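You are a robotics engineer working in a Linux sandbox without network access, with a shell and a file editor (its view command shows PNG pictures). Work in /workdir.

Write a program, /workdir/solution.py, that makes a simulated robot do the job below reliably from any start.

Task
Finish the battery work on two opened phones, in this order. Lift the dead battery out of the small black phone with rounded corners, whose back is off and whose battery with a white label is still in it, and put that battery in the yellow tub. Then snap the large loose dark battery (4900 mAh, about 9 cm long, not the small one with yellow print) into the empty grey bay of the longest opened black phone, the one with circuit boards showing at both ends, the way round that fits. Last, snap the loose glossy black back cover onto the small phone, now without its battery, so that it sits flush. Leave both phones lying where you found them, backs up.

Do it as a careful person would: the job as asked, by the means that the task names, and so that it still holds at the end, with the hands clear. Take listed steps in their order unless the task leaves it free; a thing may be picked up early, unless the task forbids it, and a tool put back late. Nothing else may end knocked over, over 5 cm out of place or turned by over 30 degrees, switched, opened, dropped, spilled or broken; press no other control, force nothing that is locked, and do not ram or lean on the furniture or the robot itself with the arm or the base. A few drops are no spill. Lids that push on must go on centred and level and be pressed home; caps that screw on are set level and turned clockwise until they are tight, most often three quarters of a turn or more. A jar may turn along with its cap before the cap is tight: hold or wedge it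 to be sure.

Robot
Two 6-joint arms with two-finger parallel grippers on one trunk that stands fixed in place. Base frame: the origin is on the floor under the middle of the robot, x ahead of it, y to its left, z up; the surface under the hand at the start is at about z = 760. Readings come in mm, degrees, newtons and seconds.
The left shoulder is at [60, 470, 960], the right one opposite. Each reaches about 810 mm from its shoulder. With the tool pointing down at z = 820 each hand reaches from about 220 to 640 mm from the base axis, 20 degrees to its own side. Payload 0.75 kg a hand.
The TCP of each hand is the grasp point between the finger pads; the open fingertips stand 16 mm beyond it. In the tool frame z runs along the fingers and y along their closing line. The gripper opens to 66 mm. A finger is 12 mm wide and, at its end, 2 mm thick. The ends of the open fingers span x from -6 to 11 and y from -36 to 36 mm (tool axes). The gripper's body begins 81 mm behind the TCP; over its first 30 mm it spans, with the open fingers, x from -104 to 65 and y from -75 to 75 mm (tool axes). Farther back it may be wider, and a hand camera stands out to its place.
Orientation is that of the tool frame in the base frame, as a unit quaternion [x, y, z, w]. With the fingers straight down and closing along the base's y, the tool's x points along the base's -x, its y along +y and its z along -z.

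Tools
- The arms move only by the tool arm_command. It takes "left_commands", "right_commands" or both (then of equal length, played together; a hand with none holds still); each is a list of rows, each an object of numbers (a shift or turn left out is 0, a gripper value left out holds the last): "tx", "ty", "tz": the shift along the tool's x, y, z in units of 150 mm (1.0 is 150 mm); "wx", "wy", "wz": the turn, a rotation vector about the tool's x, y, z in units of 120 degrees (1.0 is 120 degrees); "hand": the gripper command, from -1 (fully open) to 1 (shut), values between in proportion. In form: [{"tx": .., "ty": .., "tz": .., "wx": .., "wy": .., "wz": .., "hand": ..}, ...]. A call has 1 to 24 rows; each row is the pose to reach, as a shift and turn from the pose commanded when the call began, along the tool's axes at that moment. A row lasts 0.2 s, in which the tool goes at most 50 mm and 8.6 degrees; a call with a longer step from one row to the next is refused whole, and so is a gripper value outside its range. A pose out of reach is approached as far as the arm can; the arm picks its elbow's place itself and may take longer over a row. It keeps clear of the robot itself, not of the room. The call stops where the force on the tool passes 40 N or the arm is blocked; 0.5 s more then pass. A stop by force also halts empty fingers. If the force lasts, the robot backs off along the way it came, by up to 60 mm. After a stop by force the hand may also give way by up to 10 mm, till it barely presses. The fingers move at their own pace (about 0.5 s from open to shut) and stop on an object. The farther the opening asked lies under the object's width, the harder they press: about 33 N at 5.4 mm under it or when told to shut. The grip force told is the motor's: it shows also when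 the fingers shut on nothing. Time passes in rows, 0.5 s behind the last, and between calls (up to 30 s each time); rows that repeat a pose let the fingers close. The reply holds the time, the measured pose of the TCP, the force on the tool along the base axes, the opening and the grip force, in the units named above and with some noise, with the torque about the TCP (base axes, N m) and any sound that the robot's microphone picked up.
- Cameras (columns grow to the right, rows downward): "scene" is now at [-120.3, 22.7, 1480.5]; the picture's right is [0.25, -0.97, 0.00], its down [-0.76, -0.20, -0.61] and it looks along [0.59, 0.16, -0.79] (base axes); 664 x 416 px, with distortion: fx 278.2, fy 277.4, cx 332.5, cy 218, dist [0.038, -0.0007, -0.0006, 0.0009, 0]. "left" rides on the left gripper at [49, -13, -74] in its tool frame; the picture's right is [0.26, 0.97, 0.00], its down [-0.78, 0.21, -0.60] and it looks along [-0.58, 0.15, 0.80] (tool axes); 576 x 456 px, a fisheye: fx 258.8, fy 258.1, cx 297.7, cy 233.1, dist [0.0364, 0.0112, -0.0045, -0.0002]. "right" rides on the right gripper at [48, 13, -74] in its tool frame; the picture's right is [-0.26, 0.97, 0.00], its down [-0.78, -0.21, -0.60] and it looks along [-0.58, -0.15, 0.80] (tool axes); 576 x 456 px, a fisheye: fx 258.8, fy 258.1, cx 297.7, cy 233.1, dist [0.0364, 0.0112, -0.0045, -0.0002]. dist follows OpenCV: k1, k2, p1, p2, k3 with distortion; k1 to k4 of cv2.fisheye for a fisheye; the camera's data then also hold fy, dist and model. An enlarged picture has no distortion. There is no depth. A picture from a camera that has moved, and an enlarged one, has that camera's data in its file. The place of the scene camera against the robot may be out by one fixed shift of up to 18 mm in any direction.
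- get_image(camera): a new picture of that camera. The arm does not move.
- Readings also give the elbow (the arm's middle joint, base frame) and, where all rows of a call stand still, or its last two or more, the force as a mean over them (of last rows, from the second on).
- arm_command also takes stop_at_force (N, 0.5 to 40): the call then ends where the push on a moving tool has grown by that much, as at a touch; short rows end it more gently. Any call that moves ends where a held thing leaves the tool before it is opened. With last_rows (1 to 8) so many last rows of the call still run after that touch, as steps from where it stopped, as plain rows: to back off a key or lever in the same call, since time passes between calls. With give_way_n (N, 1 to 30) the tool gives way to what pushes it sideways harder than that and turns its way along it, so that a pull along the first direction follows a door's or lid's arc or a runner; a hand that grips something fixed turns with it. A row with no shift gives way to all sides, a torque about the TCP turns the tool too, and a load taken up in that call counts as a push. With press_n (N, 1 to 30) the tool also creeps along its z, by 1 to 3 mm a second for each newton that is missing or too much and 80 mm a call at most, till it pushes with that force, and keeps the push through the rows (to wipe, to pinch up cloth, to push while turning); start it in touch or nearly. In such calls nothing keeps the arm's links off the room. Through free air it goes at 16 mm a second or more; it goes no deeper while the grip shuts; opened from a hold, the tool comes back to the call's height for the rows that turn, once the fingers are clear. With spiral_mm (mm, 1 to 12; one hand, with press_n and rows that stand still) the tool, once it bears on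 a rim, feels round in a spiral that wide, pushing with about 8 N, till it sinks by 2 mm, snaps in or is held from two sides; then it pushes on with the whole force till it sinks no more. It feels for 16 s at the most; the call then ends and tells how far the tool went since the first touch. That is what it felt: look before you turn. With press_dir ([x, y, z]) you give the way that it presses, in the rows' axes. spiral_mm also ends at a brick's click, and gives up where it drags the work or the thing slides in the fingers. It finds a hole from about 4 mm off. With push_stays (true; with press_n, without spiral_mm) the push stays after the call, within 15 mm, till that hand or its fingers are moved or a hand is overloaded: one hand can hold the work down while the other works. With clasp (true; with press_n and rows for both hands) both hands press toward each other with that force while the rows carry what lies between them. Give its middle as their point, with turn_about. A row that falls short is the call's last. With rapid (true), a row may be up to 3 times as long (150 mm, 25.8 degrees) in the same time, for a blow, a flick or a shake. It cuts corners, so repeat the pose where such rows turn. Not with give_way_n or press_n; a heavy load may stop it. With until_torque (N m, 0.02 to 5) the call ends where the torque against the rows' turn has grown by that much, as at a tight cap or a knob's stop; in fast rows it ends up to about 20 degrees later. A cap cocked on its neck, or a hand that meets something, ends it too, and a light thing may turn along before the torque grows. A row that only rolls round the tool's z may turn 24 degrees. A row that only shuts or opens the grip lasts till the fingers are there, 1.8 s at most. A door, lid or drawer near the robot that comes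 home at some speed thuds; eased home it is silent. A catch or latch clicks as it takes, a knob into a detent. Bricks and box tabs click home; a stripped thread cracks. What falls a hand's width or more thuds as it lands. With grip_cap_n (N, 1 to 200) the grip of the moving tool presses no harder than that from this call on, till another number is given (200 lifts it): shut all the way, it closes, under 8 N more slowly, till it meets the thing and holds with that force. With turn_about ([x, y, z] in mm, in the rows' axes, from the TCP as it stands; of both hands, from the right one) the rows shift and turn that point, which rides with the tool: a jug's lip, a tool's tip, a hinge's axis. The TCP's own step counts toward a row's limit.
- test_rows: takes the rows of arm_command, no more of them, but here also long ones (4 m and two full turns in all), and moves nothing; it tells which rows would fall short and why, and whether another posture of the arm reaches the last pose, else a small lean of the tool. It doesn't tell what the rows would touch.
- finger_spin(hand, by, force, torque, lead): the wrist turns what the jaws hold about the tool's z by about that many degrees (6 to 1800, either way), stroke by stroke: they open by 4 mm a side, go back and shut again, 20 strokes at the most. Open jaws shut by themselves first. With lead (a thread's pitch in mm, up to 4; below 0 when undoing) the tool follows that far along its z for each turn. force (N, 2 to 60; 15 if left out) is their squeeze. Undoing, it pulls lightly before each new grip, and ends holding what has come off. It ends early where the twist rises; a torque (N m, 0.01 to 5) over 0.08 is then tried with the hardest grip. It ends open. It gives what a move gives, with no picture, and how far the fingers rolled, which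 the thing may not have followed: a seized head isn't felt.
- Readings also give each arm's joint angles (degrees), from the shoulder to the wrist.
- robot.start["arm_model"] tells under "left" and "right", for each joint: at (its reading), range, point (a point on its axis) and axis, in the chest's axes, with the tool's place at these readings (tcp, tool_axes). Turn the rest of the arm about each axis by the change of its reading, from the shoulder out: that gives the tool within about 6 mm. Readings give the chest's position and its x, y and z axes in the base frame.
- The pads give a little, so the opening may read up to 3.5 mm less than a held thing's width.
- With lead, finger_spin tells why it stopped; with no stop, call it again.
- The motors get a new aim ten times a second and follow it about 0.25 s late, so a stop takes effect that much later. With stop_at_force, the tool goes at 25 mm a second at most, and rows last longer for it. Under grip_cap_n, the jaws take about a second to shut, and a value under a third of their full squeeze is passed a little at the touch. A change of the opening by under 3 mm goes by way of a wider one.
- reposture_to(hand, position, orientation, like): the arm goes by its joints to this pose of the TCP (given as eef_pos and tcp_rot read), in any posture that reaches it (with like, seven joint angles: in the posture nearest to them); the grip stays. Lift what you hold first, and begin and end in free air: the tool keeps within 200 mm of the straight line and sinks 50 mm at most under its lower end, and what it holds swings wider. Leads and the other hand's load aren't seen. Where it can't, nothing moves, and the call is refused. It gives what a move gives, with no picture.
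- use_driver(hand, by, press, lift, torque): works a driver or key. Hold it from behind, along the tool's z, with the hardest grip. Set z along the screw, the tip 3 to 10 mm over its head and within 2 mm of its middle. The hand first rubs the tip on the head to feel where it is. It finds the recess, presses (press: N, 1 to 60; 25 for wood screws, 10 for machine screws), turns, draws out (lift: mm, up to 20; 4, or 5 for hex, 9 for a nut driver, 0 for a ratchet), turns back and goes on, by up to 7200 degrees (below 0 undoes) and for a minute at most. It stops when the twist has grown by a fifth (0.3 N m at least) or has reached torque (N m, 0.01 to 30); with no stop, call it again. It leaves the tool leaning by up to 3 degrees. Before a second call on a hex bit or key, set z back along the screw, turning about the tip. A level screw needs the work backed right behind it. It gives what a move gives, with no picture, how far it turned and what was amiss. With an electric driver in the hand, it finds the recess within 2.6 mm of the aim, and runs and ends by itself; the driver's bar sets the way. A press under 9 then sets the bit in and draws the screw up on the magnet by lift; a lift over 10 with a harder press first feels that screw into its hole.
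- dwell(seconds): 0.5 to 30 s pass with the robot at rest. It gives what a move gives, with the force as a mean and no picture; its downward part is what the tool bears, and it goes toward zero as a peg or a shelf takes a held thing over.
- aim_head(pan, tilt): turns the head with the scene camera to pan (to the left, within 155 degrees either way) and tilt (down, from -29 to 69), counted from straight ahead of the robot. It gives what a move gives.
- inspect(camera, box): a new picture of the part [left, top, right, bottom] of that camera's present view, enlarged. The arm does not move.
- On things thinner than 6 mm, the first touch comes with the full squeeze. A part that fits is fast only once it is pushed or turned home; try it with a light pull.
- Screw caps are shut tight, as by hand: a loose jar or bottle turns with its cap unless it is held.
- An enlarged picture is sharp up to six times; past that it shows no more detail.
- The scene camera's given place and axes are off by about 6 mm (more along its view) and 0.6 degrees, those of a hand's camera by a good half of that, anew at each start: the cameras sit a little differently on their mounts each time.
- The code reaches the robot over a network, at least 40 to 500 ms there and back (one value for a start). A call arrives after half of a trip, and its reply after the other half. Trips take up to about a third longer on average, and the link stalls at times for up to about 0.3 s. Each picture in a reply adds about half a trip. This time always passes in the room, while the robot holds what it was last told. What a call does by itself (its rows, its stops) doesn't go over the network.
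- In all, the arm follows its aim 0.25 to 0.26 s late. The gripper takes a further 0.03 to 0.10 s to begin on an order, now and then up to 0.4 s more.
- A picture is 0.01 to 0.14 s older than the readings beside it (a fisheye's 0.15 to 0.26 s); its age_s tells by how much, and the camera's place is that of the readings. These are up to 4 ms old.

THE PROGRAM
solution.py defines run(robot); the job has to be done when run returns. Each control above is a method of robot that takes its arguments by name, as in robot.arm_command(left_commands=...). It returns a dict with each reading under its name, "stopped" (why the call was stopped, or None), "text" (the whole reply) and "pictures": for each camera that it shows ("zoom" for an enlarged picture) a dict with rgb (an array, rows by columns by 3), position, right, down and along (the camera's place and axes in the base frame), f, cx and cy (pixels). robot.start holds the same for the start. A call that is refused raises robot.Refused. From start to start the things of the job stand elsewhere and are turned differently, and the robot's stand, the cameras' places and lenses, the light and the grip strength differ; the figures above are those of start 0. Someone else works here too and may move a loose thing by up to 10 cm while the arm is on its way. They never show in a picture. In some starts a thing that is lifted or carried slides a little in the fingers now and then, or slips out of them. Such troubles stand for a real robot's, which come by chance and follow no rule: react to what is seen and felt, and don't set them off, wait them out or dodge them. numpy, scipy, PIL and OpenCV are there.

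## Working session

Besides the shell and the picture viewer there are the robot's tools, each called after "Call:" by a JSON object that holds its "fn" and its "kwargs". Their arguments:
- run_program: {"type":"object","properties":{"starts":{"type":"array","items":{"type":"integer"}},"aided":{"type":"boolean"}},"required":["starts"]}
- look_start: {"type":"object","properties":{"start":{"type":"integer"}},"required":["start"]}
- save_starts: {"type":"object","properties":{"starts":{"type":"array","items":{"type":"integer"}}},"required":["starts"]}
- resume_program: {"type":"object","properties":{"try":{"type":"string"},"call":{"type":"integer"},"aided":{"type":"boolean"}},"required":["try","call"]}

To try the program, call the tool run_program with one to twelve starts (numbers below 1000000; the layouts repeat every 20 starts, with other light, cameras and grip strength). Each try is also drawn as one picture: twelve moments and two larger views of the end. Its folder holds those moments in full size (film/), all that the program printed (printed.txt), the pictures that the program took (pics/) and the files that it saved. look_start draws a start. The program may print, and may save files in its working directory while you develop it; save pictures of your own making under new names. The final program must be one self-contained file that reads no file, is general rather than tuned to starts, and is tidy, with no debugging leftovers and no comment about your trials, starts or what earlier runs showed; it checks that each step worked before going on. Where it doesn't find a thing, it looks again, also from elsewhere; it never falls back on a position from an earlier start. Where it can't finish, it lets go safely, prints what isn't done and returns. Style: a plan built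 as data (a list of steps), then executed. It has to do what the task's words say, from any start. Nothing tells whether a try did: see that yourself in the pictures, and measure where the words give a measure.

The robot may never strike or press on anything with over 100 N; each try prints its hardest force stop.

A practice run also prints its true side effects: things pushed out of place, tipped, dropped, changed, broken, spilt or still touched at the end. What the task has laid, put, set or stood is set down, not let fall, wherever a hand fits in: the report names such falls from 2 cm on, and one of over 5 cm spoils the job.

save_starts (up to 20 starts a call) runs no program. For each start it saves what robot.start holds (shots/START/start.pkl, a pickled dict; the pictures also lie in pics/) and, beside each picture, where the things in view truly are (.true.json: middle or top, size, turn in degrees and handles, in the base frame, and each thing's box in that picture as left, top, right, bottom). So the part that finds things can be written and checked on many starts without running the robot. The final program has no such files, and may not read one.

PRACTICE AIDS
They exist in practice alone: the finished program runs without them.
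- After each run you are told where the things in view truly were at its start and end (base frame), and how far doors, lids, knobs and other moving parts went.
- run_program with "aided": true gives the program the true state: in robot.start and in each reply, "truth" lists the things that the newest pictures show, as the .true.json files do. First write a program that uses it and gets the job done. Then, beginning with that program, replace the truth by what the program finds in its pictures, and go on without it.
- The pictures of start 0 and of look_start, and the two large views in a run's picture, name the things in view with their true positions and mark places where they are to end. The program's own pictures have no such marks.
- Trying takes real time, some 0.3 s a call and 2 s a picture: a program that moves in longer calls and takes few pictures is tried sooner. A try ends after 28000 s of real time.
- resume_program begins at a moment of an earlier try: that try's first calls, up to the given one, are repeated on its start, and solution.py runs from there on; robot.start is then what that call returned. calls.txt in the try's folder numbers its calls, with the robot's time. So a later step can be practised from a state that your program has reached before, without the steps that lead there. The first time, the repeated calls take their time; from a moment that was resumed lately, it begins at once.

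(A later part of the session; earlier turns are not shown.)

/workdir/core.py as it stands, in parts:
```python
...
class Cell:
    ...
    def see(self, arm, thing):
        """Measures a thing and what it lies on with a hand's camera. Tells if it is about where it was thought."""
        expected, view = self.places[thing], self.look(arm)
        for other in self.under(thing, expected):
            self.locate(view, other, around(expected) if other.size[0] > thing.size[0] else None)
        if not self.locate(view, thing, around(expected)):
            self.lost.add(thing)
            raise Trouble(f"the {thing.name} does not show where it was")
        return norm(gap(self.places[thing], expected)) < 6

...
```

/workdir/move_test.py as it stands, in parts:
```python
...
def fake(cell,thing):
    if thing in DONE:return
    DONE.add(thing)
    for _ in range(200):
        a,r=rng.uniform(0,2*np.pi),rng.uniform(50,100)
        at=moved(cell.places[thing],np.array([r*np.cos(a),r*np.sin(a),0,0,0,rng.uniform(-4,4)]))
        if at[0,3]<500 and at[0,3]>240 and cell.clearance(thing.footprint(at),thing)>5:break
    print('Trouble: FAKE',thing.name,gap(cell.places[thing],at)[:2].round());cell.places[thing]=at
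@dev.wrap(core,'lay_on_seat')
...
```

```bash
cd /workdir && python rep.py 054 | sed 's/NF S \(upturned\|dead\) [^|]*| //g; s/| END.*//; s/Trouble: FAKE/FAKE/g; s/ does not show where it was/ LOST/g' | cut -c1-1300
```

```text
054_start180 DONE | 25'pop' | FAKE yellow tub [71. 4.] | Trouble: the yellow tub LOST | set_down | MOVED S yellow [70.8, 4.5, -0.0, -1.5] 1.0 | DONE | FAKE large battery [-37. 76.] | MOVED H large [-36.7, 75.7, 0.0, 1.9] 0.99 | FAKE long phone [17. 93.] | NF H long 0.38/0.34 | Trouble: the long phone LOST | set_down | MOVED S long [17.3, 92.7, 0.0, 2.0] 0.86 | MOVED S large [0.7, 7.7, -0.0, -0.2] 0.99 | 157'snap' | DONE | FAKE back cover [ 82. -42.] | MOVED H back [81.6, -42.3, 0.0, -3.5] 0.87 | FAKE small phone [ 75. -26.] | NF H small 0.35/0.67 | Trouble: the small phone LOST | set_down | MOVED S small [75.4, -26.5, -0.0, 1.6] 0.97 | 234'snap' | DONE 
054_start181 DONE | 24'pop' | FAKE yellow tub [-48. -24.] | MOVED H yellow [-47.2, -24.5, -0.0, -2.5] 0.96 | DONE | FAKE large battery [-49. -39.] | MOVED H large [-48.7, -39.1, 0.0, 1.1] 1.0 | FAKE long phone [-53. 84.] | MOVED H long [-52.4, 84.1, -0.0, -0.4] 0.86 | 87'snap' | DONE | FAKE back cover [ 1. 87.] | grasp left [ 0. 18.3 0. 0. 0. 90. ] | MOVED H back [1.2, 86.6, 0.0, 0.5] 0.9 | FAKE small phone [ 50. -41.] | SLIP114 | MOVED S small [49.8, -41.2, 0.0, 3.2] 0.99 | MOVED S back [-5.5, -3.8, -0.0, 2.3] 0.87 | 162'snap' | DONE 
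054_start182 DONE | 26'pop' | FAKE yellow tub [-82. 15.] | MOVED H yellow [-81.1, 15.6, 0.0, 1.8] 0.91 | DONE | FAKE large battery [-31. 76.] | MOVED H large [-30.6, 76.1, 0.0, 0.2] 1.0 | FAKE long phone [42. 84.] | Trouble: the long phone LOST | set_down | MOVED S long [41.9, 84.1, -0.0, -2.6] 0.8 | 121'snap' | DONE | FAKE back cover [ 5. -58.] | NF H back 0.68/0.93 | Trouble: the back cover LOST | MOVED S back [5.2, -58.2, -0.0, 0.1] 0.9 | FAKE small phone [ 61. -68.] | NF H small 0.6/0.38 | Trouble: the small phone LOST | set_down | MOVED S small [60.6, -67.9, -0.0, 2.6] 0.98 | 215'snap' | DONE 
054_start184 DONE | 25'pop' | FAKE yellow tub [20. 93.] | NF H yellow 0.55/0.49 | Trouble: the yellow tub LOST | set_down | MOVED S yellow [20.3, 93.3, 0.0, -2.0] 0.99 | MOVED H yellow [46.9, -35.0, -0.0, 1.8] 0.97 | DONE | FAKE large battery [ 13. -76.] | MOVED H large [12.6, -76.0, 0.0, -3.3] 0.97 | FAKE long phone [ 37. -40.] | MOVED H long [37.3, -40.3, -0.0, 1.4] 0.81 | 123'snap' | DONE | FAKE back cover [-11. -53.] | NF H back 0.65/1.0 | Trouble: the back cover LOST | MOVED S back [-11.0, -52.6, 0.0, -4.0] 0.9 | FAKE small phone [ 19. -59.] | NF H small 0.55/0.46 | Trouble: the small phone LOST | set_down | MOVED S small [19.2, -58.7, -0.0, -1.5] 0.98 | 206'snap' | DONE 
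054_start186 DONE | 26'pop' | FAKE yellow tub [-69. 26.] | NF H yellow 0.88/0.35 | Trouble: the yellow tub LOST | set_down | MOVED S yellow [-68.7, 26.0, 0.0, -0.1] 1.0 | DONE | FAKE large battery [ 30. -50.] | MOVED H large [30.0, -50.2, 0.0, 1.0] 1.0 | FAKE long phone [ 78. -61.] | NF H long 0.68/0.31 | Trouble: the long phone LOST | set_down | MOVED S long [78.2, -61.1, -0.0, -2.2] 0.91 | 161'snap' | DONE | FAKE back cover [-34. -90.] | MOVED H back [-33.7, -90.3, 0.0, 4.1] 0.74 | FAKE small phone [ 46. -23.] | Trouble: the small phone LOST | set_down | MOVED S small [46.0, -23.4, 0.0, 0.9] 0.98 | 234'snap' | DONE 
054_start187 DONE | 24'pop' | FAKE yellow tub [23. 67.] | Trouble: the yellow tub LOST | set_down | MOVED S yellow [23.0, 66.8, -0.0, -0.6] 0.98 | DONE | FAKE large battery [-32. -53.] | MOVED H large [-32.5, -53.3, 0.0, 3.3] 1.0 | FAKE long phone [27. 48.] | NF H long 0.19/0.37 | Trouble: the long phone LOST | set_down | MOVED S long [27.4, 47.8, 0.0, -3.2] 0.83 | MOVED S large [5.1, 0.4, -0.0, -0.2] 0.99 | 141'snap' | DONE | FAKE back cover [-26. -57.] | NF H back 0.58/0.91 | Trouble: the back cover LOST | MOVED S back [-25.8, -57.3, 0.0, -3.3] 0.9 | FAKE small phone [-68. -21.] | NF H small 0.31/0.6 | Trouble: the small phone LOST | set_down | MOVED S small [-67.6, -20.9, -0.0, -4.0] 0.98 | MOVED S back [8.0, 0.7, 0.0, -3.1] 0.76 | 223'snap' | DONE 
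054_start188 DONE | 24'pop' | FAKE yellow tub [-36. 67.] | Trouble: the yellow tub LOST | set_down | MOVED S yellow [-35.7, 67.1, -0.0, 1.6] 0.98 | MOVED H yellow [27.9, -93.4, -0.0, -0.3] 1.0 | grasp left [ 0. 8.25 0. 0. 0. 90. ] | Trouble: the tub is out of reach | set_down | grasp left [ 0. 8.25 0. 0. 0. 90. ] | Trouble: the tub is out of reach | set_down | grasp left [ 0. 8.25 0. 0. 0. 90. ] | grasp left [ 0. 8.25 0. 0. 0. 90. ] | MOVED H yellow [-4.8, 11.1, 0.0, -3.6] 1.0 | DONE | FAKE large battery [ 8. -70.] | MOVED H large [8.1, -70.4, -0.0, -3.9] 0.99 | FAKE long phone [69. 34.] | MOVED H long [69.1, 33.8, -0.0, -1.4] 0.74 | 219'snap' | DONE | FAKE back cover [-43. 38.] | grasp left [ -0. -36.6 0. 0. 0. 90. ] | MOVED H back [-43.3, 38.1, 0.0, -0.2] 0.79 | FAKE small phone [-55. 48.] | MOVED H small [-55.0, 47.3, -0.0, -1.1] 0.89 | 264'snap' | DONE 
054_start199 DONE | 25'pop' | FAKE yellow tub [-58. 58.] | Trouble: the tub is out of reach | set_down | MOVED S yellow [-58.2, 57.8, -0.0, -2.1] 0.99 | DONE | FAKE large battery [42. 52.] | MOVED H large [41.9, 52.2, 0.0, 2.9] 1.0 | FAKE long phone [ 47. -50.] | Trouble: the long phone LOST | set_down | MOVED S long [46.6, -50.2, 0.0, -3.5] 0.81 | 149'snap' | DONE | FAKE back cover [ 77. -26.] | MOVED H back [76.4, -26.4, -0.0, -3.0] 0.88 | FAKE small phone [ 7. -59.] | NF H small 0.44/0.38 | Trouble: the small phone LOST | set_down | MOVED S small [6.8, -58.9, 0.0, 0.8] 0.98 | 227'snap' | DONE 
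```

```bash
cd /workdir && grep -B5 -m1 "release at" runs/051_start145/out.txt | cut -c1-140; awk '/out of reach/{n++} n>=2' runs/054_start188/out.txt | awk '/>> snap_in/{exit} {print}' | grep -vE "locate S|nudge|look" | cut -c1-150
```

```text
  31 look left tip [ 363.1 -115.4  846.3  -20.6  -11.9    1.8] derr [-0.9  1.  -2.4  0.2 -0.3  0.1] area 29297 cpu 0.4 
     locate H yellow tub ok [363.1 -98.6 760.    0.   -0.   89.6] d [-0.1  0.4 -0.  -0. ] scores [0.92] seen 0.53 cpu 0.1
  32 t67.1 move left [ 360.3 -116.7  844.2  -21.9   -9.8    1.1] miss [-0.2  0.5 -2.2  0.1 -0.  -0.1] F [12.9, -22.8, 0.4] w 41.0 
  33 t69.7 move left [ 360.3 -116.7  788.2  -18.4   -7.9    0.5] miss [-0.8  0.5  4.  -0.1  0.2 -0.1] F [-3.4, 3.5, 0.3] w 41.0 
  34 t74.7 move left [ 360.3 -116.7  772.7  -18.4   -7.9    0.5] miss [ 0.6 -1.1  1.6 -0.1 -0.2  0.1] F [-1.5, 3.6, -0.7] w 41.0 {'free': Fa
  release at [ 0. -0. -0.  0.  0.  0.]
Trouble: the tub is out of reach
  99 grip left 0 40.9
>> set_down call 99
  103 t220.5 move left [400.4 186.3 846.8   0.5   0.4 133.5] miss [ 1.1 -1.8  4.5 -0.2 -0.5 -0.2] F [-4.8, 2.6, -4.0] w 40.9 
  104 t223.0 move left [400.4 186.3 789.3   0.5   0.4 133.5] miss [-1.1  0.7  0.7 -0.  -0.1 -0.1] F [-4.3, 3.5, -1.9] w 40.9 
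  105 t225.1 move left [400.4 186.3 770.3   0.5   0.4 133.5] miss [-0.6  0.7 -0.7  0.1  0.2  0.2] F [-0.5, 1.2, -1.5] w 40.9 
  106 t228.6 move left [400.4 186.3 758.8   0.5   0.4 133.5] miss [-1.   0.5  0.4  0.   0.2  0.3] F [-3.7, 2.3, -0.5] w 40.9 {'free': False, 'pace': 1
  release at [ 0.41 -1.05 -1.05 -0.17 -0.11  0.28]
  107 grip left 47.9 47.9
  108 t232.7 move left [399.7 186.7 855.    0.5   0.6 133.8] miss [ 1.1  0.1 -0.  -0.1 -0.2  0.1] F [5.2, -3.4, 0.1] w 47.9 
  110 t240.5 move left [ 330.  390. 1040.    0.  -21.    0.] miss [ 1.6 -0.7  6.4 -0.8 -1.   0.2] F [0.0, -2.5, 3.8] w 47.9 
>> put_in_tub call 110
  head [  0.     0.   -11.55  -0.19  -0.11   0.  ]
  118 grip right 66 66.1
  119 t252.5 move right [ 397.5 -129.4  860.     0.     0.     0. ] miss [-6.1  0.9 -3.6 -0.6  0.5 -0.1] F [0.7, 0.1, -0.2] w 66.1 
     locate H yellow tub ok [ 397.7 -129.4  760.    -0.     0.    89.7] d [ 0.2 -0.  -0.  -0.1] scores [0.99] seen 0.78 cpu 0.1
  tub filled False
  122 t257.8 move right [ 330. -390. 1040.    0.  -21.    0.] miss [ 0.2 -0.6  5.   0.5 -0.4 -0.3] F [1.3, -0.8, 2.2] w 66.1 
>> pick call 122
  grasp left [ 0.    8.25  0.    0.    0.   90.  ] (42, np.True_) cpu 0.4
  123 grip left 53 52.9
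  124 t263.4 move left [406.5 185.5 865.    0.    0.  -48.2] miss [-2.7  0.1 -4.9  0.6  0.6 -0.1] F [3.3, -3.9, -0.1] w 52.9 
     locate H dead battery ok [ 401.1  191.8  760.     0.     0.  -138.2] d [ 0.1  0.1 -0.   0. ] scores [0.98] seen 1.00 cpu 0.0
  grasp left [ 0.    8.25  0.    0.    0.   90.  ] (42, np.True_) cpu 0.3
  126 t267.0 move left [406.6 185.6 786.    0.    0.  -48.2] miss [ 0.1  0.1  1.8 -0.   0.2 -0. ] F [7.4, -5.6, -0.9] w 52.9 
     locate H dead battery ok [ 401.2  191.8  760.     0.     0.  -138.2] d [ 0.1  0.1 -0.   0. ] scores [0.95] seen 1.00 cpu 0.1
  128 t269.6 move left [406.7 185.7 769.2   0.    0.  -48.2] miss [ 0.6  0.   0.1  0.  -0.  -0.2] F [-2.0, 1.4, -2.7] w 52.9 
  129 t273.0 move left [406.7 185.7 758.5   0.    0.  -48.2] miss [ 0.8 -0.5  1.7 -0.2 -0.2 -0. ] F [-5.5, 4.5, 1.5] w 52.9 {'free': False, 'pace': 1.
     locate H dead battery ok [ 401.2  191.8  760.     0.     0.  -138.2] d [ 0. -0. -0. -0.] scores [0.92] seen 0.97 cpu 0.0
  131 grip left 0 40.9
  132 t277.1 move left [407.3 183.7 785.   -0.5  -0.2 -48.5] miss [ 0.7 -0.4 -1.7  0.  -0.1  0.1] F [2.6, -0.9, -3.7] w 40.9 
   TRUE dead battery {'centre': [403.0, 187.0, 785.0], 'yaw': -138.0, 'tilt': 0, 'foot_top_z': [782.0, 787.0]}
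   TRUE yellow tub {'centre': [398.0, -133.0, 790.0], 'yaw': -90.0, 'tilt': 0, 'foot_top_z': [760.0, 820.0]}
  133 t280.1 move left [407.9 183.3 853.6  -0.4  -0.3 -48.4] miss [ 0.8 -1.3  0.1 -0.   0.  -0.1] F [5.2, -3.7, -0.8] w 40.9 
  135 t288.3 move left [ 396.6 -144.3  853.6  -31.7  -19.2 -175.1] miss [ 0.2  1.1 -6.6  0.9 -0.  -0.2] F [-0.4, 1.6, -1.2] w 40.9 
     hold dead battery [ -9.55   0.12  -0.51  -0.05   0.69 -90.01] score 0.88
     locate H yellow tub ok [ 397.8 -129.8  760.     0.    -0.    89.9] d [ 0.1 -0.5  0.   0.1] scores [0.77] seen 0.31 cpu 0.1
  138 t291.3 move left [ 397.2 -144.7  846.4  -31.8  -18.4 -175.4] miss [-0.9  1.5 -4.3  0.4  0.4  0. ] F [5.3, -7.5, -1.4] w 40.9 
  139 t293.9 move left [ 397.2 -144.7  790.4  -26.8  -15.  -176.9] miss [ 1.2 -0.7  5.5 -0.2 -0.2  0.3] F [4.1, -4.4, 0.8] w 40.9 
  140 t299.1 move left [ 397.2 -144.7  774.9  -26.8  -15.  -176.9] miss [ 1.   0.   2.1 -0.3 -0.2 -0.1] F [-6.8, 12.8, -0.4] w 40.9 {'free': False, 'p
  release at [-0. -0.  0.  0.  0. -0.]
  141 grip left 47.9 47.9
  142 t303.1 move left [ 398.5 -145.8  855.   -32.2  -18.6 -175.4] miss [-0.4 -0.5 -3.6  0.3  0.1 -0.3] F [-5.2, 9.4, -3.5] w 47.9 
     locate H yellow tub ok [ 393.  -118.7  760.    -0.    -0.    86.2] d [-4.8 11.1  0.  -3.6] scores [0.34, 1.0] seen 0.57 cpu 0.5
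  tub filled True
   TRUE dead battery {'centre': [406.0, -149.0, 764.0], 'yaw': 89.0, 'tilt': 0, 'foot_top_z': [762.0, 766.0]}
   TRUE yellow tub {'centre': [393.0, -123.0, 790.0], 'yaw': -94.0, 'tilt': 0, 'foot_top_z': [760.0, 820.0]}
  146 t314.3 move left [ 330.  390. 1040.    0.  -21.    0.] miss [-2.1 -0.4  8.  -1.3 -1.7 -0.3] F [-3.2, -0.8, 1.7] w 47.9 
Done: lift the dead battery out and put it in the tub
```

```bash
cd /workdir; ls; cat build.sh; wc -l src/*; cat src/e_arm.py
```

```text
__pycache__
an1.py
an2.py
an3.py
an4.py
ba.py
build.sh
cal.pkl
cal.py
cal2.py
cases.txt
core.py
dev.py
dev_solution.py
drop_test.py
drop_test2.py
e1.py
e2.py
ed.py
edge0.py
ex.py
fcal.py
lib0.py
loc0.py
mont.py
move_test.py
o.txt
ov
pics
plot.py
poses7.pkl
rep.py
runs
sc.py
shots
snaps.py
solution.py
src
src_old
src_v36
src_v45
src_v52
start0
t0.py
t1.py
t10.py
t11.py
t12.py
t13.py
t14.py
t2.py
t3.py
t4.py
t5.py
t6.py
t7.py
t8.py
t9.py
tab.py
v
vis0.py
cd /workdir; cat src/*.py > core.py
   84 src/a_head.py
  219 src/b_vision.py
   72 src/c_things.py
   95 src/d_bench.py
  232 src/e_arm.py
  270 src/f_work.py
  328 src/g_steps.py
 1300 total
# ---------------------------------------------------------------- the hands

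TIP = pose((2.5, 0, 16), (0, 180, 0))     # between the fingertips: x away from the camera, z up the fingers


def finger_edges(opening):
    """The outlines of both fingertips as their camera sees them."""
    corners = np.array([(-7.7, 7.85, 14), (-5, 1.38, 0), (-5, -0.21, 0), (5, -0.21, 0), (10.44, 1.25, 16)])
    return np.vstack([lines((corners[::side] + (0, opening / 2, 0)) * (1, side, 1), DARKER) for side in (1, -1)])


def finger_solids(opening):
    corners = np.array([(-7, -1.5, -1), (7, -1.5, -1), (-7, 3, -1), (-21, 37, 70), (31, 3, 70), (-21, 3, 70)])
    return [(corners + (0, opening / 2, 0)) * (1, side, 1) for side in (1, -1)]


def hand_points(opening):
    """Points on the outside of the fingers, their rail, the camera and the motor, in the tip frame."""
    z, heights = np.arange(0, 91, 4), (0, 30, 50, 65)
    outer = opening / 2 + np.interp(z, heights, (1.6, 15, 22, 25))
    fingers = [np.c_[np.interp(z, heights, x), outer * side, z]
               for x in ((-5, -11, -15, -23), (5, 16, 23, 30)) for side in (1, -1)]
    body = [outline(x, 0, height, width, length, 0, EITHER, spacing=10)[:, :3]
            for x, height, width, length in ((0, 90, 50, 150), (-47, 84, 24, 60), (90, 110, 50, 70))]
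    return np.vstack(fingers + body)


def find_fingers(view, opening):
    """How the fingertips, seen against something bright, lie off their place in a view posed in the tip frame."""
    edges = finger_edges(opening)
    shifts = np.mgrid[-13:14, -13:14, -14:15:2].reshape(3, -1).T
    pixels = view.project(edges[:, :3] + shifts[:, None])
    across = unit(view.project(edges[:, :3] + edges[:, 3:6]) - view.project(edges[:, :3]))[:, ::-1] * (-3, 3)
    image = blur(np.log(view.rgb[..., 0] + 20), 3)
    contrast = (sample(image, pixels + across) - sample(image, pixels - across)).sum(1)
    return fit(view, edges, pose(shifts[contrast.argmax()]), np.array([50, 50, 50, 1, 1, 1]), (12, 8, 5, 3, 3))


class Arm:
    """One soft arm. A joint rests `sag` plus or minus `slack` degrees short of its command; it learns both."""
    JOINTS = [0, 1, 3, 4, 5, 6]
    SLACK = np.array([0.15, 1.1, 0.35, 0.1, 0.25, 0.15])
    GIVE = np.array([0, 0.22, 0.25, 0, 0, 0])       # degrees per N m
    SCATTER = np.array([0.08, 0.15, 0.25, 0.12, 0.25, 0.12])
    CLOSE = np.array([0.5, 0.5, 1.5, 0.7, 0.7, 0.5])   # mm and degrees
    SPARE = np.array([4, 4, 4, 4, 4, 12])           # degrees to keep from each joint's stops
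    REACH = 575.0                                   # from the shoulder to the wrist

    def __init__(self, link, side):
        self.link, self.side = link, side
        start = link.start
        model = start["arm_model"][side]
        self.zero, self.limits, self.pivots, axes = (np.array(model[key])[self.JOINTS]
                                                     for key in ("at", "range", "point", "axis"))
        self.axes = unit(axes)
        self.chest = pose(start["chest position"], turn_of(np.array(start["chest axes"]).T))
        self.shoulder = carry(self.chest, self.pivots[1])
        self.zero_tip = pose(model["tcp"], turn_of(np.array(model["tool_axes"]).T)) @ TIP
        self.read(start)
        self.command = flat(*self.reading[:3, 3], 0)
        self.mount = inv(self.reading) @ View(start["pictures"][side]).told
        self.error = np.zeros(6)                # from the tip as read to the true tip
        self.sag, self.slack = np.zeros(6), self.SLACK.copy()
        self.doubt = np.array([np.diag([0.2, (0.2 * slack) ** 2]) for slack in self.SLACK])
        self.load = self.hold = None            # the thing held and its pose in the tip frame

    def read(self, reply):
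        side = self.side
        angles = np.array(reply[side + "_joint angles"])[self.JOINTS]
        tip, rates = self.forward(angles)
        self.angles = angles + np.linalg.pinv(rates[:3]) @ (reply[side + "_eef_pos"] - (tip @ inv(TIP))[:3, 3])
        self.reading = self.forward(self.angles)[0]
        self.opening = reply[side + "_gripper_width"]

    @property
    def tip(self):
        return moved(self.reading, self.error)

    def forward(self, angles):
        """The tip's pose at these joint angles, and its step for a degree of each joint."""
        link, pivots, axes = self.chest, [], []
        for pivot, axis, angle in zip(self.pivots, self.axes, angles - self.zero):
            pivots.append(carry(link, pivot))
            axes.append(link[:3, :3] @ axis)
            link = link @ pose(pivot, axis * angle)
            link[:3, 3] -= link[:3, :3] @ pivot
        tip = link @ self.zero_tip
        return tip, np.c_[np.radians(np.cross(axes, tip[:3, 3] - pivots)), axes].T

    def solve(self, goal, angles):
        """The joint angles near `angles` that bring the true tip to `goal`."""
        reading = moved(goal, -self.error)
        for _ in range(40):
            tip, rates = self.forward(angles)
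            step = np.linalg.solve(rates.T @ rates + 1e-4 * np.eye(6), rates.T @ gap(reading, tip))
            angles = angles + step / max(1, np.abs(step).max() / 20)
            if np.abs(step).max() < 0.01:
                return np.r_[angles[:5], (angles[5] + 180) % 360 - 180]
        raise Trouble(f"the {self.side} hand cannot reach {goal[:3, 3].round()}")

    def stretch(self, goal):
        wrist = carry(moved(goal, -self.error) @ inv(self.zero_tip), self.pivots[4])
        return norm(wrist - self.shoulder)

    def reaches(self, goal, spare=SPARE):
        if self.stretch(goal) > self.REACH:
            return False
        try:
            angles = self.solve(goal, self.angles)
        except Trouble:
            return False
        return bool(np.all((angles > self.limits[:, 0] + spare) & (angles < self.limits[:, 1] - spare)))

    def leaning(self, goal):
        """The pose leant about the tip, toward the shoulder, as far as it takes to bring the wrist within reach."""
        axis = unit(np.cross(goal[:3, 3] - self.shoulder, (0, 0, 1)))
        for angle in range(32):
            leant = moved(goal, np.r_[0, 0, 0, axis * angle])
            if self.stretch(leant) < self.REACH:
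                break
        return leant

    def path(self, goal, angles, pace=25):
        """Joint angles, a row each, on the straight way from `angles` to `goal`, starting and ending gently."""
        reading, rates = self.forward(angles)
        start, end = moved(reading, self.error), self.solve(goal, angles)
        if np.any(end != end.clip(*self.limits.T)):
            raise Trouble(f"the {self.side} hand cannot turn to {goal[:3, 3].round()}")
        tilt = np.cross(start[:3, 2], goal[:3, 2])
        step = np.r_[gap(goal, start)[:3], unit(tilt) * np.degrees(np.arcsin(norm(tilt)))]
        roll = yaw_of(inv(moved(start, step)) @ goal)
        roll += 360 * round((rates[5] @ (end - angles) - roll) / 360)      # the way round that the wrist allows
        length = norm(step[:3]) / pace
        count = int(max(length, np.sqrt(10 * length), norm(step[3:]) / 4, abs(roll) / 5.5)) + 1
        rows = [angles]
        for share in (1 - np.cos(np.arange(1, count + 1) * np.pi / count)) / 2:
            rows.append(self.solve(moved(start, step * share) @ flat(0, 0, 0, roll * share), rows[-1]))
        return rows[1:]

    def call(self, rows):
        reply = self.link.call("arm_command", **{self.side + "_commands": rows})
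        self.read(reply)
        if reply["stopped"]:
            self.command = self.reading
            self.doubt[:, 0, 0] += 0.1
            raise Trouble(reply["stopped"])

    def send(self, aims):
        """Commands these joint angles, a row each."""
        poses = [self.command]
        for aim in aims:
            last = poses[-1]
            step = gap(self.forward(aim)[0], last)
            parts = int(max(norm(step[:3]) / 46, norm(step[3:]) / 8.4)) + 1
            poses += [moved(last, step * (n + 1) / parts) for n in range(parts)]
        for first in range(1, len(poses), 24):
            steps = [TIP @ inv(self.command) @ at @ inv(TIP) for at in poses[first:first + 24]]
            numbers = [np.r_[step[:3, 3] / 150, turn_of(step) / 120].tolist() for step in steps]
            self.call([dict(zip(("tx", "ty", "tz", "wx", "wy", "wz"), row)) for row in numbers])
            self.command = poses[first + len(steps) - 1]

    def move(self, goal, free=True, pace=25, restarts=2):
        """Takes the true tip straight to `goal`, leading each joint by its slack, and lets the joints rest there."""
        path = [self.angles, *self.path(goal, self.angles, pace)]
        ways = np.sign(np.diff(path, axis=0)) * (np.ptp(path, axis=0) > 0.02)
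        aims = path[1:] + self.sag + ways * self.slack
        try:
            self.send([*aims, aims[-1], aims[-1], aims[-1], path[-1] + self.sag])
        except Trouble as stop:
            # In an outstretched arm, the joints' friction alone can read as a force that stops it.
            if restarts and "force" in str(stop) and self.stretch(self.tip) > self.REACH - 25:
                return self.move(goal, free, min(pace, 8), restarts - 1)
            raise
        if free:
            self.learn(aims[-1] - self.angles, ways[-1], self.angles - path[0])

    def nudge(self, goal):
        """A small correction, made by as few joints as will do, since each joint that moves adds its scatter."""
        miss, rates = gap(goal, self.tip) / self.CLOSE, self.forward(self.angles)[1] / self.CLOSE[:, None]
        choices = []
        for used in product((0, 1), repeat=6):
            step = np.linalg.pinv(rates * used) @ miss * used
            cost = norm(miss - rates @ step) ** 2 + 0.3 * norm(rates * used * self.SCATTER) ** 2 + 0.1 * step @ step
            choices.append((step, -cost))
        step = best_of(choices)[0]
        before, rest = self.angles, self.angles + step + self.sag
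        aim = rest + np.sign(step) * self.slack
        self.send([aim, aim, aim, rest])
        self.learn(aim - self.angles, np.sign(step), self.angles - before)

    def hover(self, goal):
        """Goes to `goal` and nudges the tip till it is close."""
        self.move(goal)
        for tries in range(8):
            if np.all(np.abs(gap(goal, self.tip)) < (1.3 + 0.1 * tries) * self.CLOSE):
                return
            self.nudge(goal)

    def lower(self, goal):
        """Goes slowly down to `goal`, or till the hand or its load rests on something."""
        for depth in (1.5, 2, 3):
            before = self.tip[2, 3]
            self.move(raised(goal, -depth), free=False, pace=1.2)
            if self.tip[2, 3] < goal[2, 3] + 1.3 or self.tip[2, 3] > before - 0.4:
                return

    def bear(self, most, until):
        """Bears down ever harder, up to about `most` newtons or till that sound is heard, and eases off again."""
        rates = self.forward(self.angles)[1]
        rest, down = self.angles + self.sag, np.linalg.solve(rates, (0, 0, -1, 0, 0, 0))
        lead, newton = np.sign(down) * self.slack * (0, 1, 0, 0, 0, 0), -self.GIVE * np.degrees(rates[2]) / 1000
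        for first in range(-5, most, 6):
            if self.link.catch != until:
                self.send([rest + lead + newton * force for force in range(first, first + 6)])
        self.send([self.angles + self.sag])

    def learn(self, leads, ways, travel):
        """Updates each joint's sag and slack (a Kalman filter) from how far it stayed behind its command."""
        self.doubt += np.diag([0.01 ** 2 + (0.01 * norm(travel[:3])) ** 2, (0.0005 * norm(travel[:3])) ** 2])
        for n, (lead, way) in enumerate(zip(leads, ways)):
            surprise = lead - self.sag[n] - way * self.slack[n]
            if way * travel[n] > 0.05 or way * surprise > 0:
                spread = self.doubt[n] @ (1, way)
                gain = spread / (spread @ (1, way) + self.SCATTER[n] ** 2)
                self.sag[n] += gain[0] * surprise
                self.slack[n] = np.clip(self.slack[n] + gain[1] * surprise, 0, 2.5 * self.SLACK[n])
                self.doubt[n] -= np.outer(gain, spread)

    def grip(self, opening):
        self.call([{"hand": float(np.clip(1 - opening / 33, -1, 1))}] * 2)
```

```bash
cd /workdir; cat src/g_steps.py
```

```text
# ---------------------------------------------------------------- handling

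CARRY = 24          # how high things are carried over what they lay on or go onto


def grasps(thing, height):
    """The ways to grip a thing across its sides, as tip poses in its frame, each with its width and awkwardness."""
    for yaw, pitch, share in product((90, -90, 0, 180), range(-30, 31, 10), (0, -0.15, 0.15, -0.3, 0.3)):
        width, length = thing.size[:2] if yaw % 180 else thing.size[1::-1]
        if width < 63:
            at = flat(0, 0, 0, yaw) @ pose((share * length, 0, height + abs(pitch) / 12), (0, pitch, 0))
            yield at, width, abs(pitch) + 30 * abs(share) + width - thing.size[0]


def choose_grasp(cell, arms, job):
    """The hand, grasp and width that leave most room where the part lies and where it goes."""
    place, options = cell.places[job.part], []
    under = [thing for thing, at in cell.others(job.part) if at[2, 3] + thing.size[2] < place[2, 3] + 3.5]
    overhangs = any(base.size[0] < job.part.size[0] for base in cell.under(job.part, place))
    for grasp, width, cost in grasps(job.part, 2.5 if overhangs else 0):
        points, start = hand_points(min(width + 11, 66)), place @ grasp
        cost += 5 * max(7 - cell.clearance(carry(start, points), job.part, *under), 0) + abs(yaw_of(start)) / 90
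        for arm in arms:
            end = job.seat(cell) @ grasp
            if job.base is TUB:
                end, crowding = arm.leaning(pose(end[:3, 3], turn_of(start))), 0
            else:
                crowding = 5 * max(7 - cell.clearance(carry(end, points), job.part, job.base), 0)
            beyond = arm.stretch(end) > arm.REACH
            options.append((cost + crowding + 500 * beyond + arm.stretch(start) / 100, arm, grasp, width, end))
    for _, arm, grasp, width, end in sorted(options, key=lambda option: option[0]):
        if arm.reaches(place @ grasp) and (arm.stretch(end) > arm.REACH or arm.reaches(end)):
            return arm, grasp, width, arm.stretch(end) <= arm.REACH
    raise Trouble(f"the {job.part.name} is out of reach")


def pick(cell, job):
    """Grips the part and lifts it off. Gives the arm that holds it."""
    part, arms = job.part, cell.arms
    for height in (105, 26, 26, 26):
        arm, grasp, width, all_the_way = choose_grasp(cell, arms, job)
        arms = [arm]
        if abs(arm.opening - min(width + 11, 66)) > 1:
            arm.grip(width + 11)
        cell.travel(arm, arm.leaning(raised(cell.places[part] @ grasp, height)))
        if cell.see(arm, part) and height < 100:
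            break
    for allowed in (1.6, 1.6, 2, 2.5):
        arm.hover(raised(cell.places[part] @ grasp, part.size[2] + 5))
        arm.lower(cell.places[part] @ grasp)
        if not cell.see(arm, part):
            raise Trouble(f"the {part.name} has moved")
        if gap(arm.tip, cell.places[part] @ grasp)[2] < allowed:
            break
    else:
        raise Trouble(f"the fingers do not get down beside the {part.name}")
    arm.grip(0)
    if not -4 < arm.opening - width < 2:
        arm.grip(width + 11)
        raise Trouble(f"the fingers did not close on the {part.name}")
    hold = inv(arm.tip) @ cell.places[part]
    arm.load, arm.hold = part, pose((hold[0, 3], 0, hold[2, 3]), turn_of(inv(grasp)))
    if part is DEAD_BATTERY and cell.under(part, cell.places[part]).get(SMALL_PHONE, 0) < 0:
        lever_out(cell, arm)
    else:
        arm.move(raised(arm.tip, CARRY))
    if not all_the_way:
        set_down(cell, arm, cell.middle)
        raise Trouble(f"the {part.name} is laid down for the other hand")
    return arm


def lever_out(cell, arm):
    """Tips the gripped battery till the phone's head bears on the bench and the catch lets go, then lifts it."""
    start = arm.tip
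    arm.move(start @ arm.hold @ pose((0, 0, 7), (-10, 0, 0)) @ inv(arm.hold), free=False)
    arm.bear(13, until="pop")
    arm.move(raised(start, CARRY))
    if cell.link.catch != "pop" and not cell.locate(cell.look(arm), SMALL_PHONE):
        raise Trouble("the small phone came up with its battery")


def release(cell, arm, place):
    """Opens the fingers just enough; the load is expected to come to rest at `place`."""
    cell.places[arm.load], arm.load = place, None
    arm.grip(arm.opening + 7)


def lowered(arm, goal, z):
    """The pose under `goal` at which the hand or its load first touches a floor at this height."""
    points = np.vstack([hand_points(arm.opening), arm.load.corners(arm.hold)])
    return raised(goal, z - carry(goal, points)[:, 2].min())


def lay_at(cell, arm, spot):
    """Lowers a hand's load onto a spot below it and lets go."""
    goal = spot @ inv(arm.hold)
    arm.move(lowered(arm, goal, spot[2, 3] + 10))
    arm.lower(lowered(arm, goal, spot[2, 3]))
    release(cell, arm, spot)


def set_down(cell, arm, near):
    """Lays a hand's load on the free part of the bench that is nearest to `near`."""
    yaw, bulk = yaw_of(arm.tip @ arm.hold), cell.bulk(arm)
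    spots = [flat(near[0, 3] + x, near[1, 3] + y, TABLE_Z, yaw) for x, y in product(range(-160, 161, 20), repeat=2)
             if near[0, 3] + x > min(cell.middle[0, 3], near[0, 3]) - 25]

    def cost(spot):
        room = cell.clearance(carry(spot @ inv(arm.hold), bulk))
        return norm(gap(spot, near)[:2]) + 20 * max(12 - room, 0)

    for spot in sorted(spots, key=cost):
        goal = spot @ inv(arm.hold)
        if arm.reaches(goal, spare=3):
            cell.travel(arm, raised(goal, CARRY + 5))
            return lay_at(cell, arm, spot)
    raise Trouble(f"there is no room to lay the {arm.load.name} down")


def clear_hands(cell):
    """Lays down what a hand still holds, notes where a load was lost, and parks both hands."""
    for arm in cell.arms:
        if arm.load:
            arm.grip(0)
            if arm.opening < 3:
                last = arm.tip @ arm.hold
                cell.places[arm.load], arm.load = flat(*last[:2, 3], TABLE_Z, yaw_of(last)), None
            elif arm.load is DEAD_BATTERY and cell.link.catch != "pop":     # its phone still hangs on it
                lay_at(cell, arm, cell.places[arm.load])
            else:
                set_down(cell, arm, cell.places[arm.load])
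        cell.park(arm)


def pose_in_tub(cell, arm):
    """The tip pose that rests the load on the tub's floor with the hand farthest from its walls."""
    tub, options = cell.places[TUB], []
    bulk = np.vstack([hand_points(arm.opening + 7), arm.load.corners(arm.hold)])
    for yaw in range(0, 360, 15):
        centred = lowered(arm, arm.leaning(tub @ flat(0, 0, 80, yaw) @ inv(arm.hold)), TABLE_Z + 2)
        if arm.reaches(centred):
            sweep = abs(arm.solve(centred, arm.angles)[5] - arm.angles[5])
            for x, y in product(range(-18, 19, 3), repeat=2):
                goal = pose((x, y, 0)) @ centred
                room = TUB.distance(tub, carry(goal, bulk), inside=True)
                options.append((goal, room - sweep / 50 - max(arm.stretch(goal) - arm.REACH, 0) / 4))
    if not options:
        raise Trouble("the tub is out of reach")
    return best_of(options)[0]


def lay_in_tub(cell, arm):
    for _ in range(3):
        cell.travel(arm, arm.leaning(raised(pose_in_tub(cell, arm), 77)))
        if cell.see(arm, TUB):
            break
    goal = pose_in_tub(cell, arm)
    arm.move(arm.leaning(raised(goal, 70)))
    arm.move(raised(goal, 14))
    arm.lower(goal)
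    release(cell, arm, arm.tip @ arm.hold)
    cell.rise(arm)


def vantage(cell, arm, view, base, goal):
    """A pose near `goal` from which the hand's camera sees most of `base` past the load."""
    bulk, options = cell.bulk(arm), []
    for distance, angle in product((30, 50, 70), range(0, 360, 30)):
        spot = pose(carry(flat(0, 0, CARRY, angle), np.array([distance, 0, 0]))) @ goal
        share = view.posed(spot @ arm.mount).share(base.edges, cell.places[base])
        crowding = max(15 - cell.clearance(carry(spot, bulk), base), 0) + max(arm.stretch(spot) - arm.REACH, 0)
        options.append((spot, min(share, 0.6) - (distance + spot[0, 3]) / 1000 - crowding / 20))
    return next((spot for spot, _ in ranked(options) if arm.reaches(spot, spare=3)), raised(goal, CARRY))


def lay_on_seat(cell, arm, job):
    """Brings the held part down on its seat, again if it lands off the middle, presses it on and lets go."""
    def goal():
        seat = job.seat(cell)
        return raised(seat, TABLE_Z + max(job.base.floors) - seat[2, 3]) @ inv(arm.hold)

    view = cell.look(arm)
    for _ in range(3):
        cell.travel(arm, vantage(cell, arm, view, job.base, goal()))
        if cell.see(arm, job.base):
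            break
    cell.travel(arm, raised(goal(), 16))
    cell.locate(cell.look(arm), job.base)
    drift = np.zeros(3)
    for allowed in (1, 1.2, 1.5, 2, 3):
        arm.hover(pose((0, 0, 6) - drift) @ goal())
        arm.lower(pose(-drift) @ goal())
        cell.locate(cell.look(arm), job.base)
        miss = gap(arm.tip @ arm.hold, job.seat(cell))
        if cell.link.catch == "snap" or max(norm(miss[:2]), abs(miss[5])) < allowed:
            if not job.sunk:
                arm.bear(20, until="snap")
            release(cell, arm, job.seat(cell))
            return arm.move(raised(arm.tip, 22))
        drift[:2] += 0.3 * miss[:2].clip(-2, 2)
    raise Trouble(f"the {job.part.name} does not come down on its seat")


def press_home(cell, arm, job):
    """Presses a part with the shut fingertips till it snaps, sliding it onto its seat first if it lies a little off."""
    overshoot = 3 if job.sunk else 0.5      # the walls of a bay stop the part
    for _ in range(5):
        cell.see(arm, job.part)
        miss = job.miss(cell)
        if cell.link.catch == "snap" or norm(miss[:2]) > 12 or abs(miss[5]) > 2.5:
            return
        top = pose(carry(cell.places[job.part], np.array([0, 0, job.part.size[2]])), turn_of(arm.tip))
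        arm.grip(0)
        arm.move(raised(top, 8))
        if norm(miss[:2]) < 1.5 and miss[2] > -1.6:
            arm.lower(raised(top, 4.5))
            arm.bear(30, until="snap")
        else:
            arm.lower(top)
            arm.move(pose((*(miss[:2] + unit(miss[:2]) * overshoot), -4)) @ arm.tip, free=False)
        arm.move(raised(top, 26))
        arm.grip(66)


# ---------------------------------------------------------------- the steps

@dataclass
class Job:
    """A part and its seat in or on a base."""
    part: Thing
    base: Thing
    offset: tuple

    @property
    def sunk(self):
        """Whether the seat lies in a bay, whose rim keeps the gripping fingers out."""
        return self.offset[2] < self.base.size[2]

    def seat(self, cell):
        return cell.places[self.base] @ pose(self.offset)

    def miss(self, cell):
        return gap(self.seat(cell), cell.places[self.part])


def get_ready(cell, _):
    cell.turn_head()
    for arm in cell.arms:
        cell.calibrate_hand(arm)


def has_slipped_into_tub(cell):
    above = flat(*cell.places[TUB][:2, 3], TABLE_Z + 100, 0)
    arm = min(cell.arms, key=lambda arm: arm.stretch(above))
    arm.grip(66)
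    arm.move(arm.leaning(above))
    filled = cell.tub_is_filled(arm)
    cell.park(arm)
    return filled


def put_in_tub(cell, job):
    faces, loose = (DEAD_BATTERY, UPTURNED_BATTERY), cell.link.catch == "pop"
    if loose:       # it may have fallen anywhere, either way up
        cell.lose(*faces)
    cell.survey()
    cell.find(TUB)
    if not loose or not has_slipped_into_tub(cell):
        cell.find(SMALL_PHONE)
        arm = pick(cell, replace(job, part=cell.find(*faces)))
        lay_in_tub(cell, arm)
        if not cell.tub_is_filled(arm):
            raise Trouble(f"the {job.part.name} is not in the tub")
    cell.finish_with(*faces)


def snap_in(cell, job):
    cell.survey()
    cell.find(job.part)
    cell.find(job.base)
    if cell.link.catch != "snap" and norm(job.miss(cell)) < 16:
        arm, grasp = choose_grasp(cell, cell.arms, job)[:2]
        arm.grip(66)
        cell.travel(arm, raised(cell.places[job.part] @ grasp, 105))
        cell.see(arm, job.part)
        cell.travel(arm, raised(cell.places[job.part] @ grasp, 28))
        press_home(cell, arm, job)
    if cell.link.catch != "snap":
        arm = pick(cell, job)
        lay_on_seat(cell, arm, job)
        press_home(cell, arm, job)
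    heard, cell.link.catch = cell.link.catch, None
    if heard != "snap" or norm(job.miss(cell)) > 16:
        raise Trouble(f"the {job.part.name} did not snap in")
    cell.finish_with(job.part)


def make_plan():
    return [
        ("get both hands and their cameras ready", get_ready, None),
        ("lift the dead battery out and put it in the tub", put_in_tub, Job(DEAD_BATTERY, TUB, (0, 0, 2))),
        ("snap the large battery into the long phone", snap_in, Job(NEW_BATTERY, LONG_PHONE, (-2, -11, 3))),
        ("snap the back cover onto the small phone", snap_in, Job(COVER, SMALL_PHONE, (0, 0, 4.2))),
    ]


def succeeds(cell, action, *arguments):
    try:
        action(cell, *arguments)
        return True
    except (Trouble, np.linalg.LinAlgError, cv2.error) as trouble:
        print(f"Trouble: {trouble}")
        return False


def run(robot):
    cell, plan = Cell(robot), make_plan()
    for number, (text, action, job) in enumerate(plan):
        for _ in range(ATTEMPTS):
            done = succeeds(cell, action, job)
            clear = any(succeeds(cell, clear_hands) for _ in range(4))
            if done or not clear:
                break
        if not done:
            print("Not done: " + "; ".join(step[0] for step in plan[number:]))
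            return
        print(f"Done: {text}")
```

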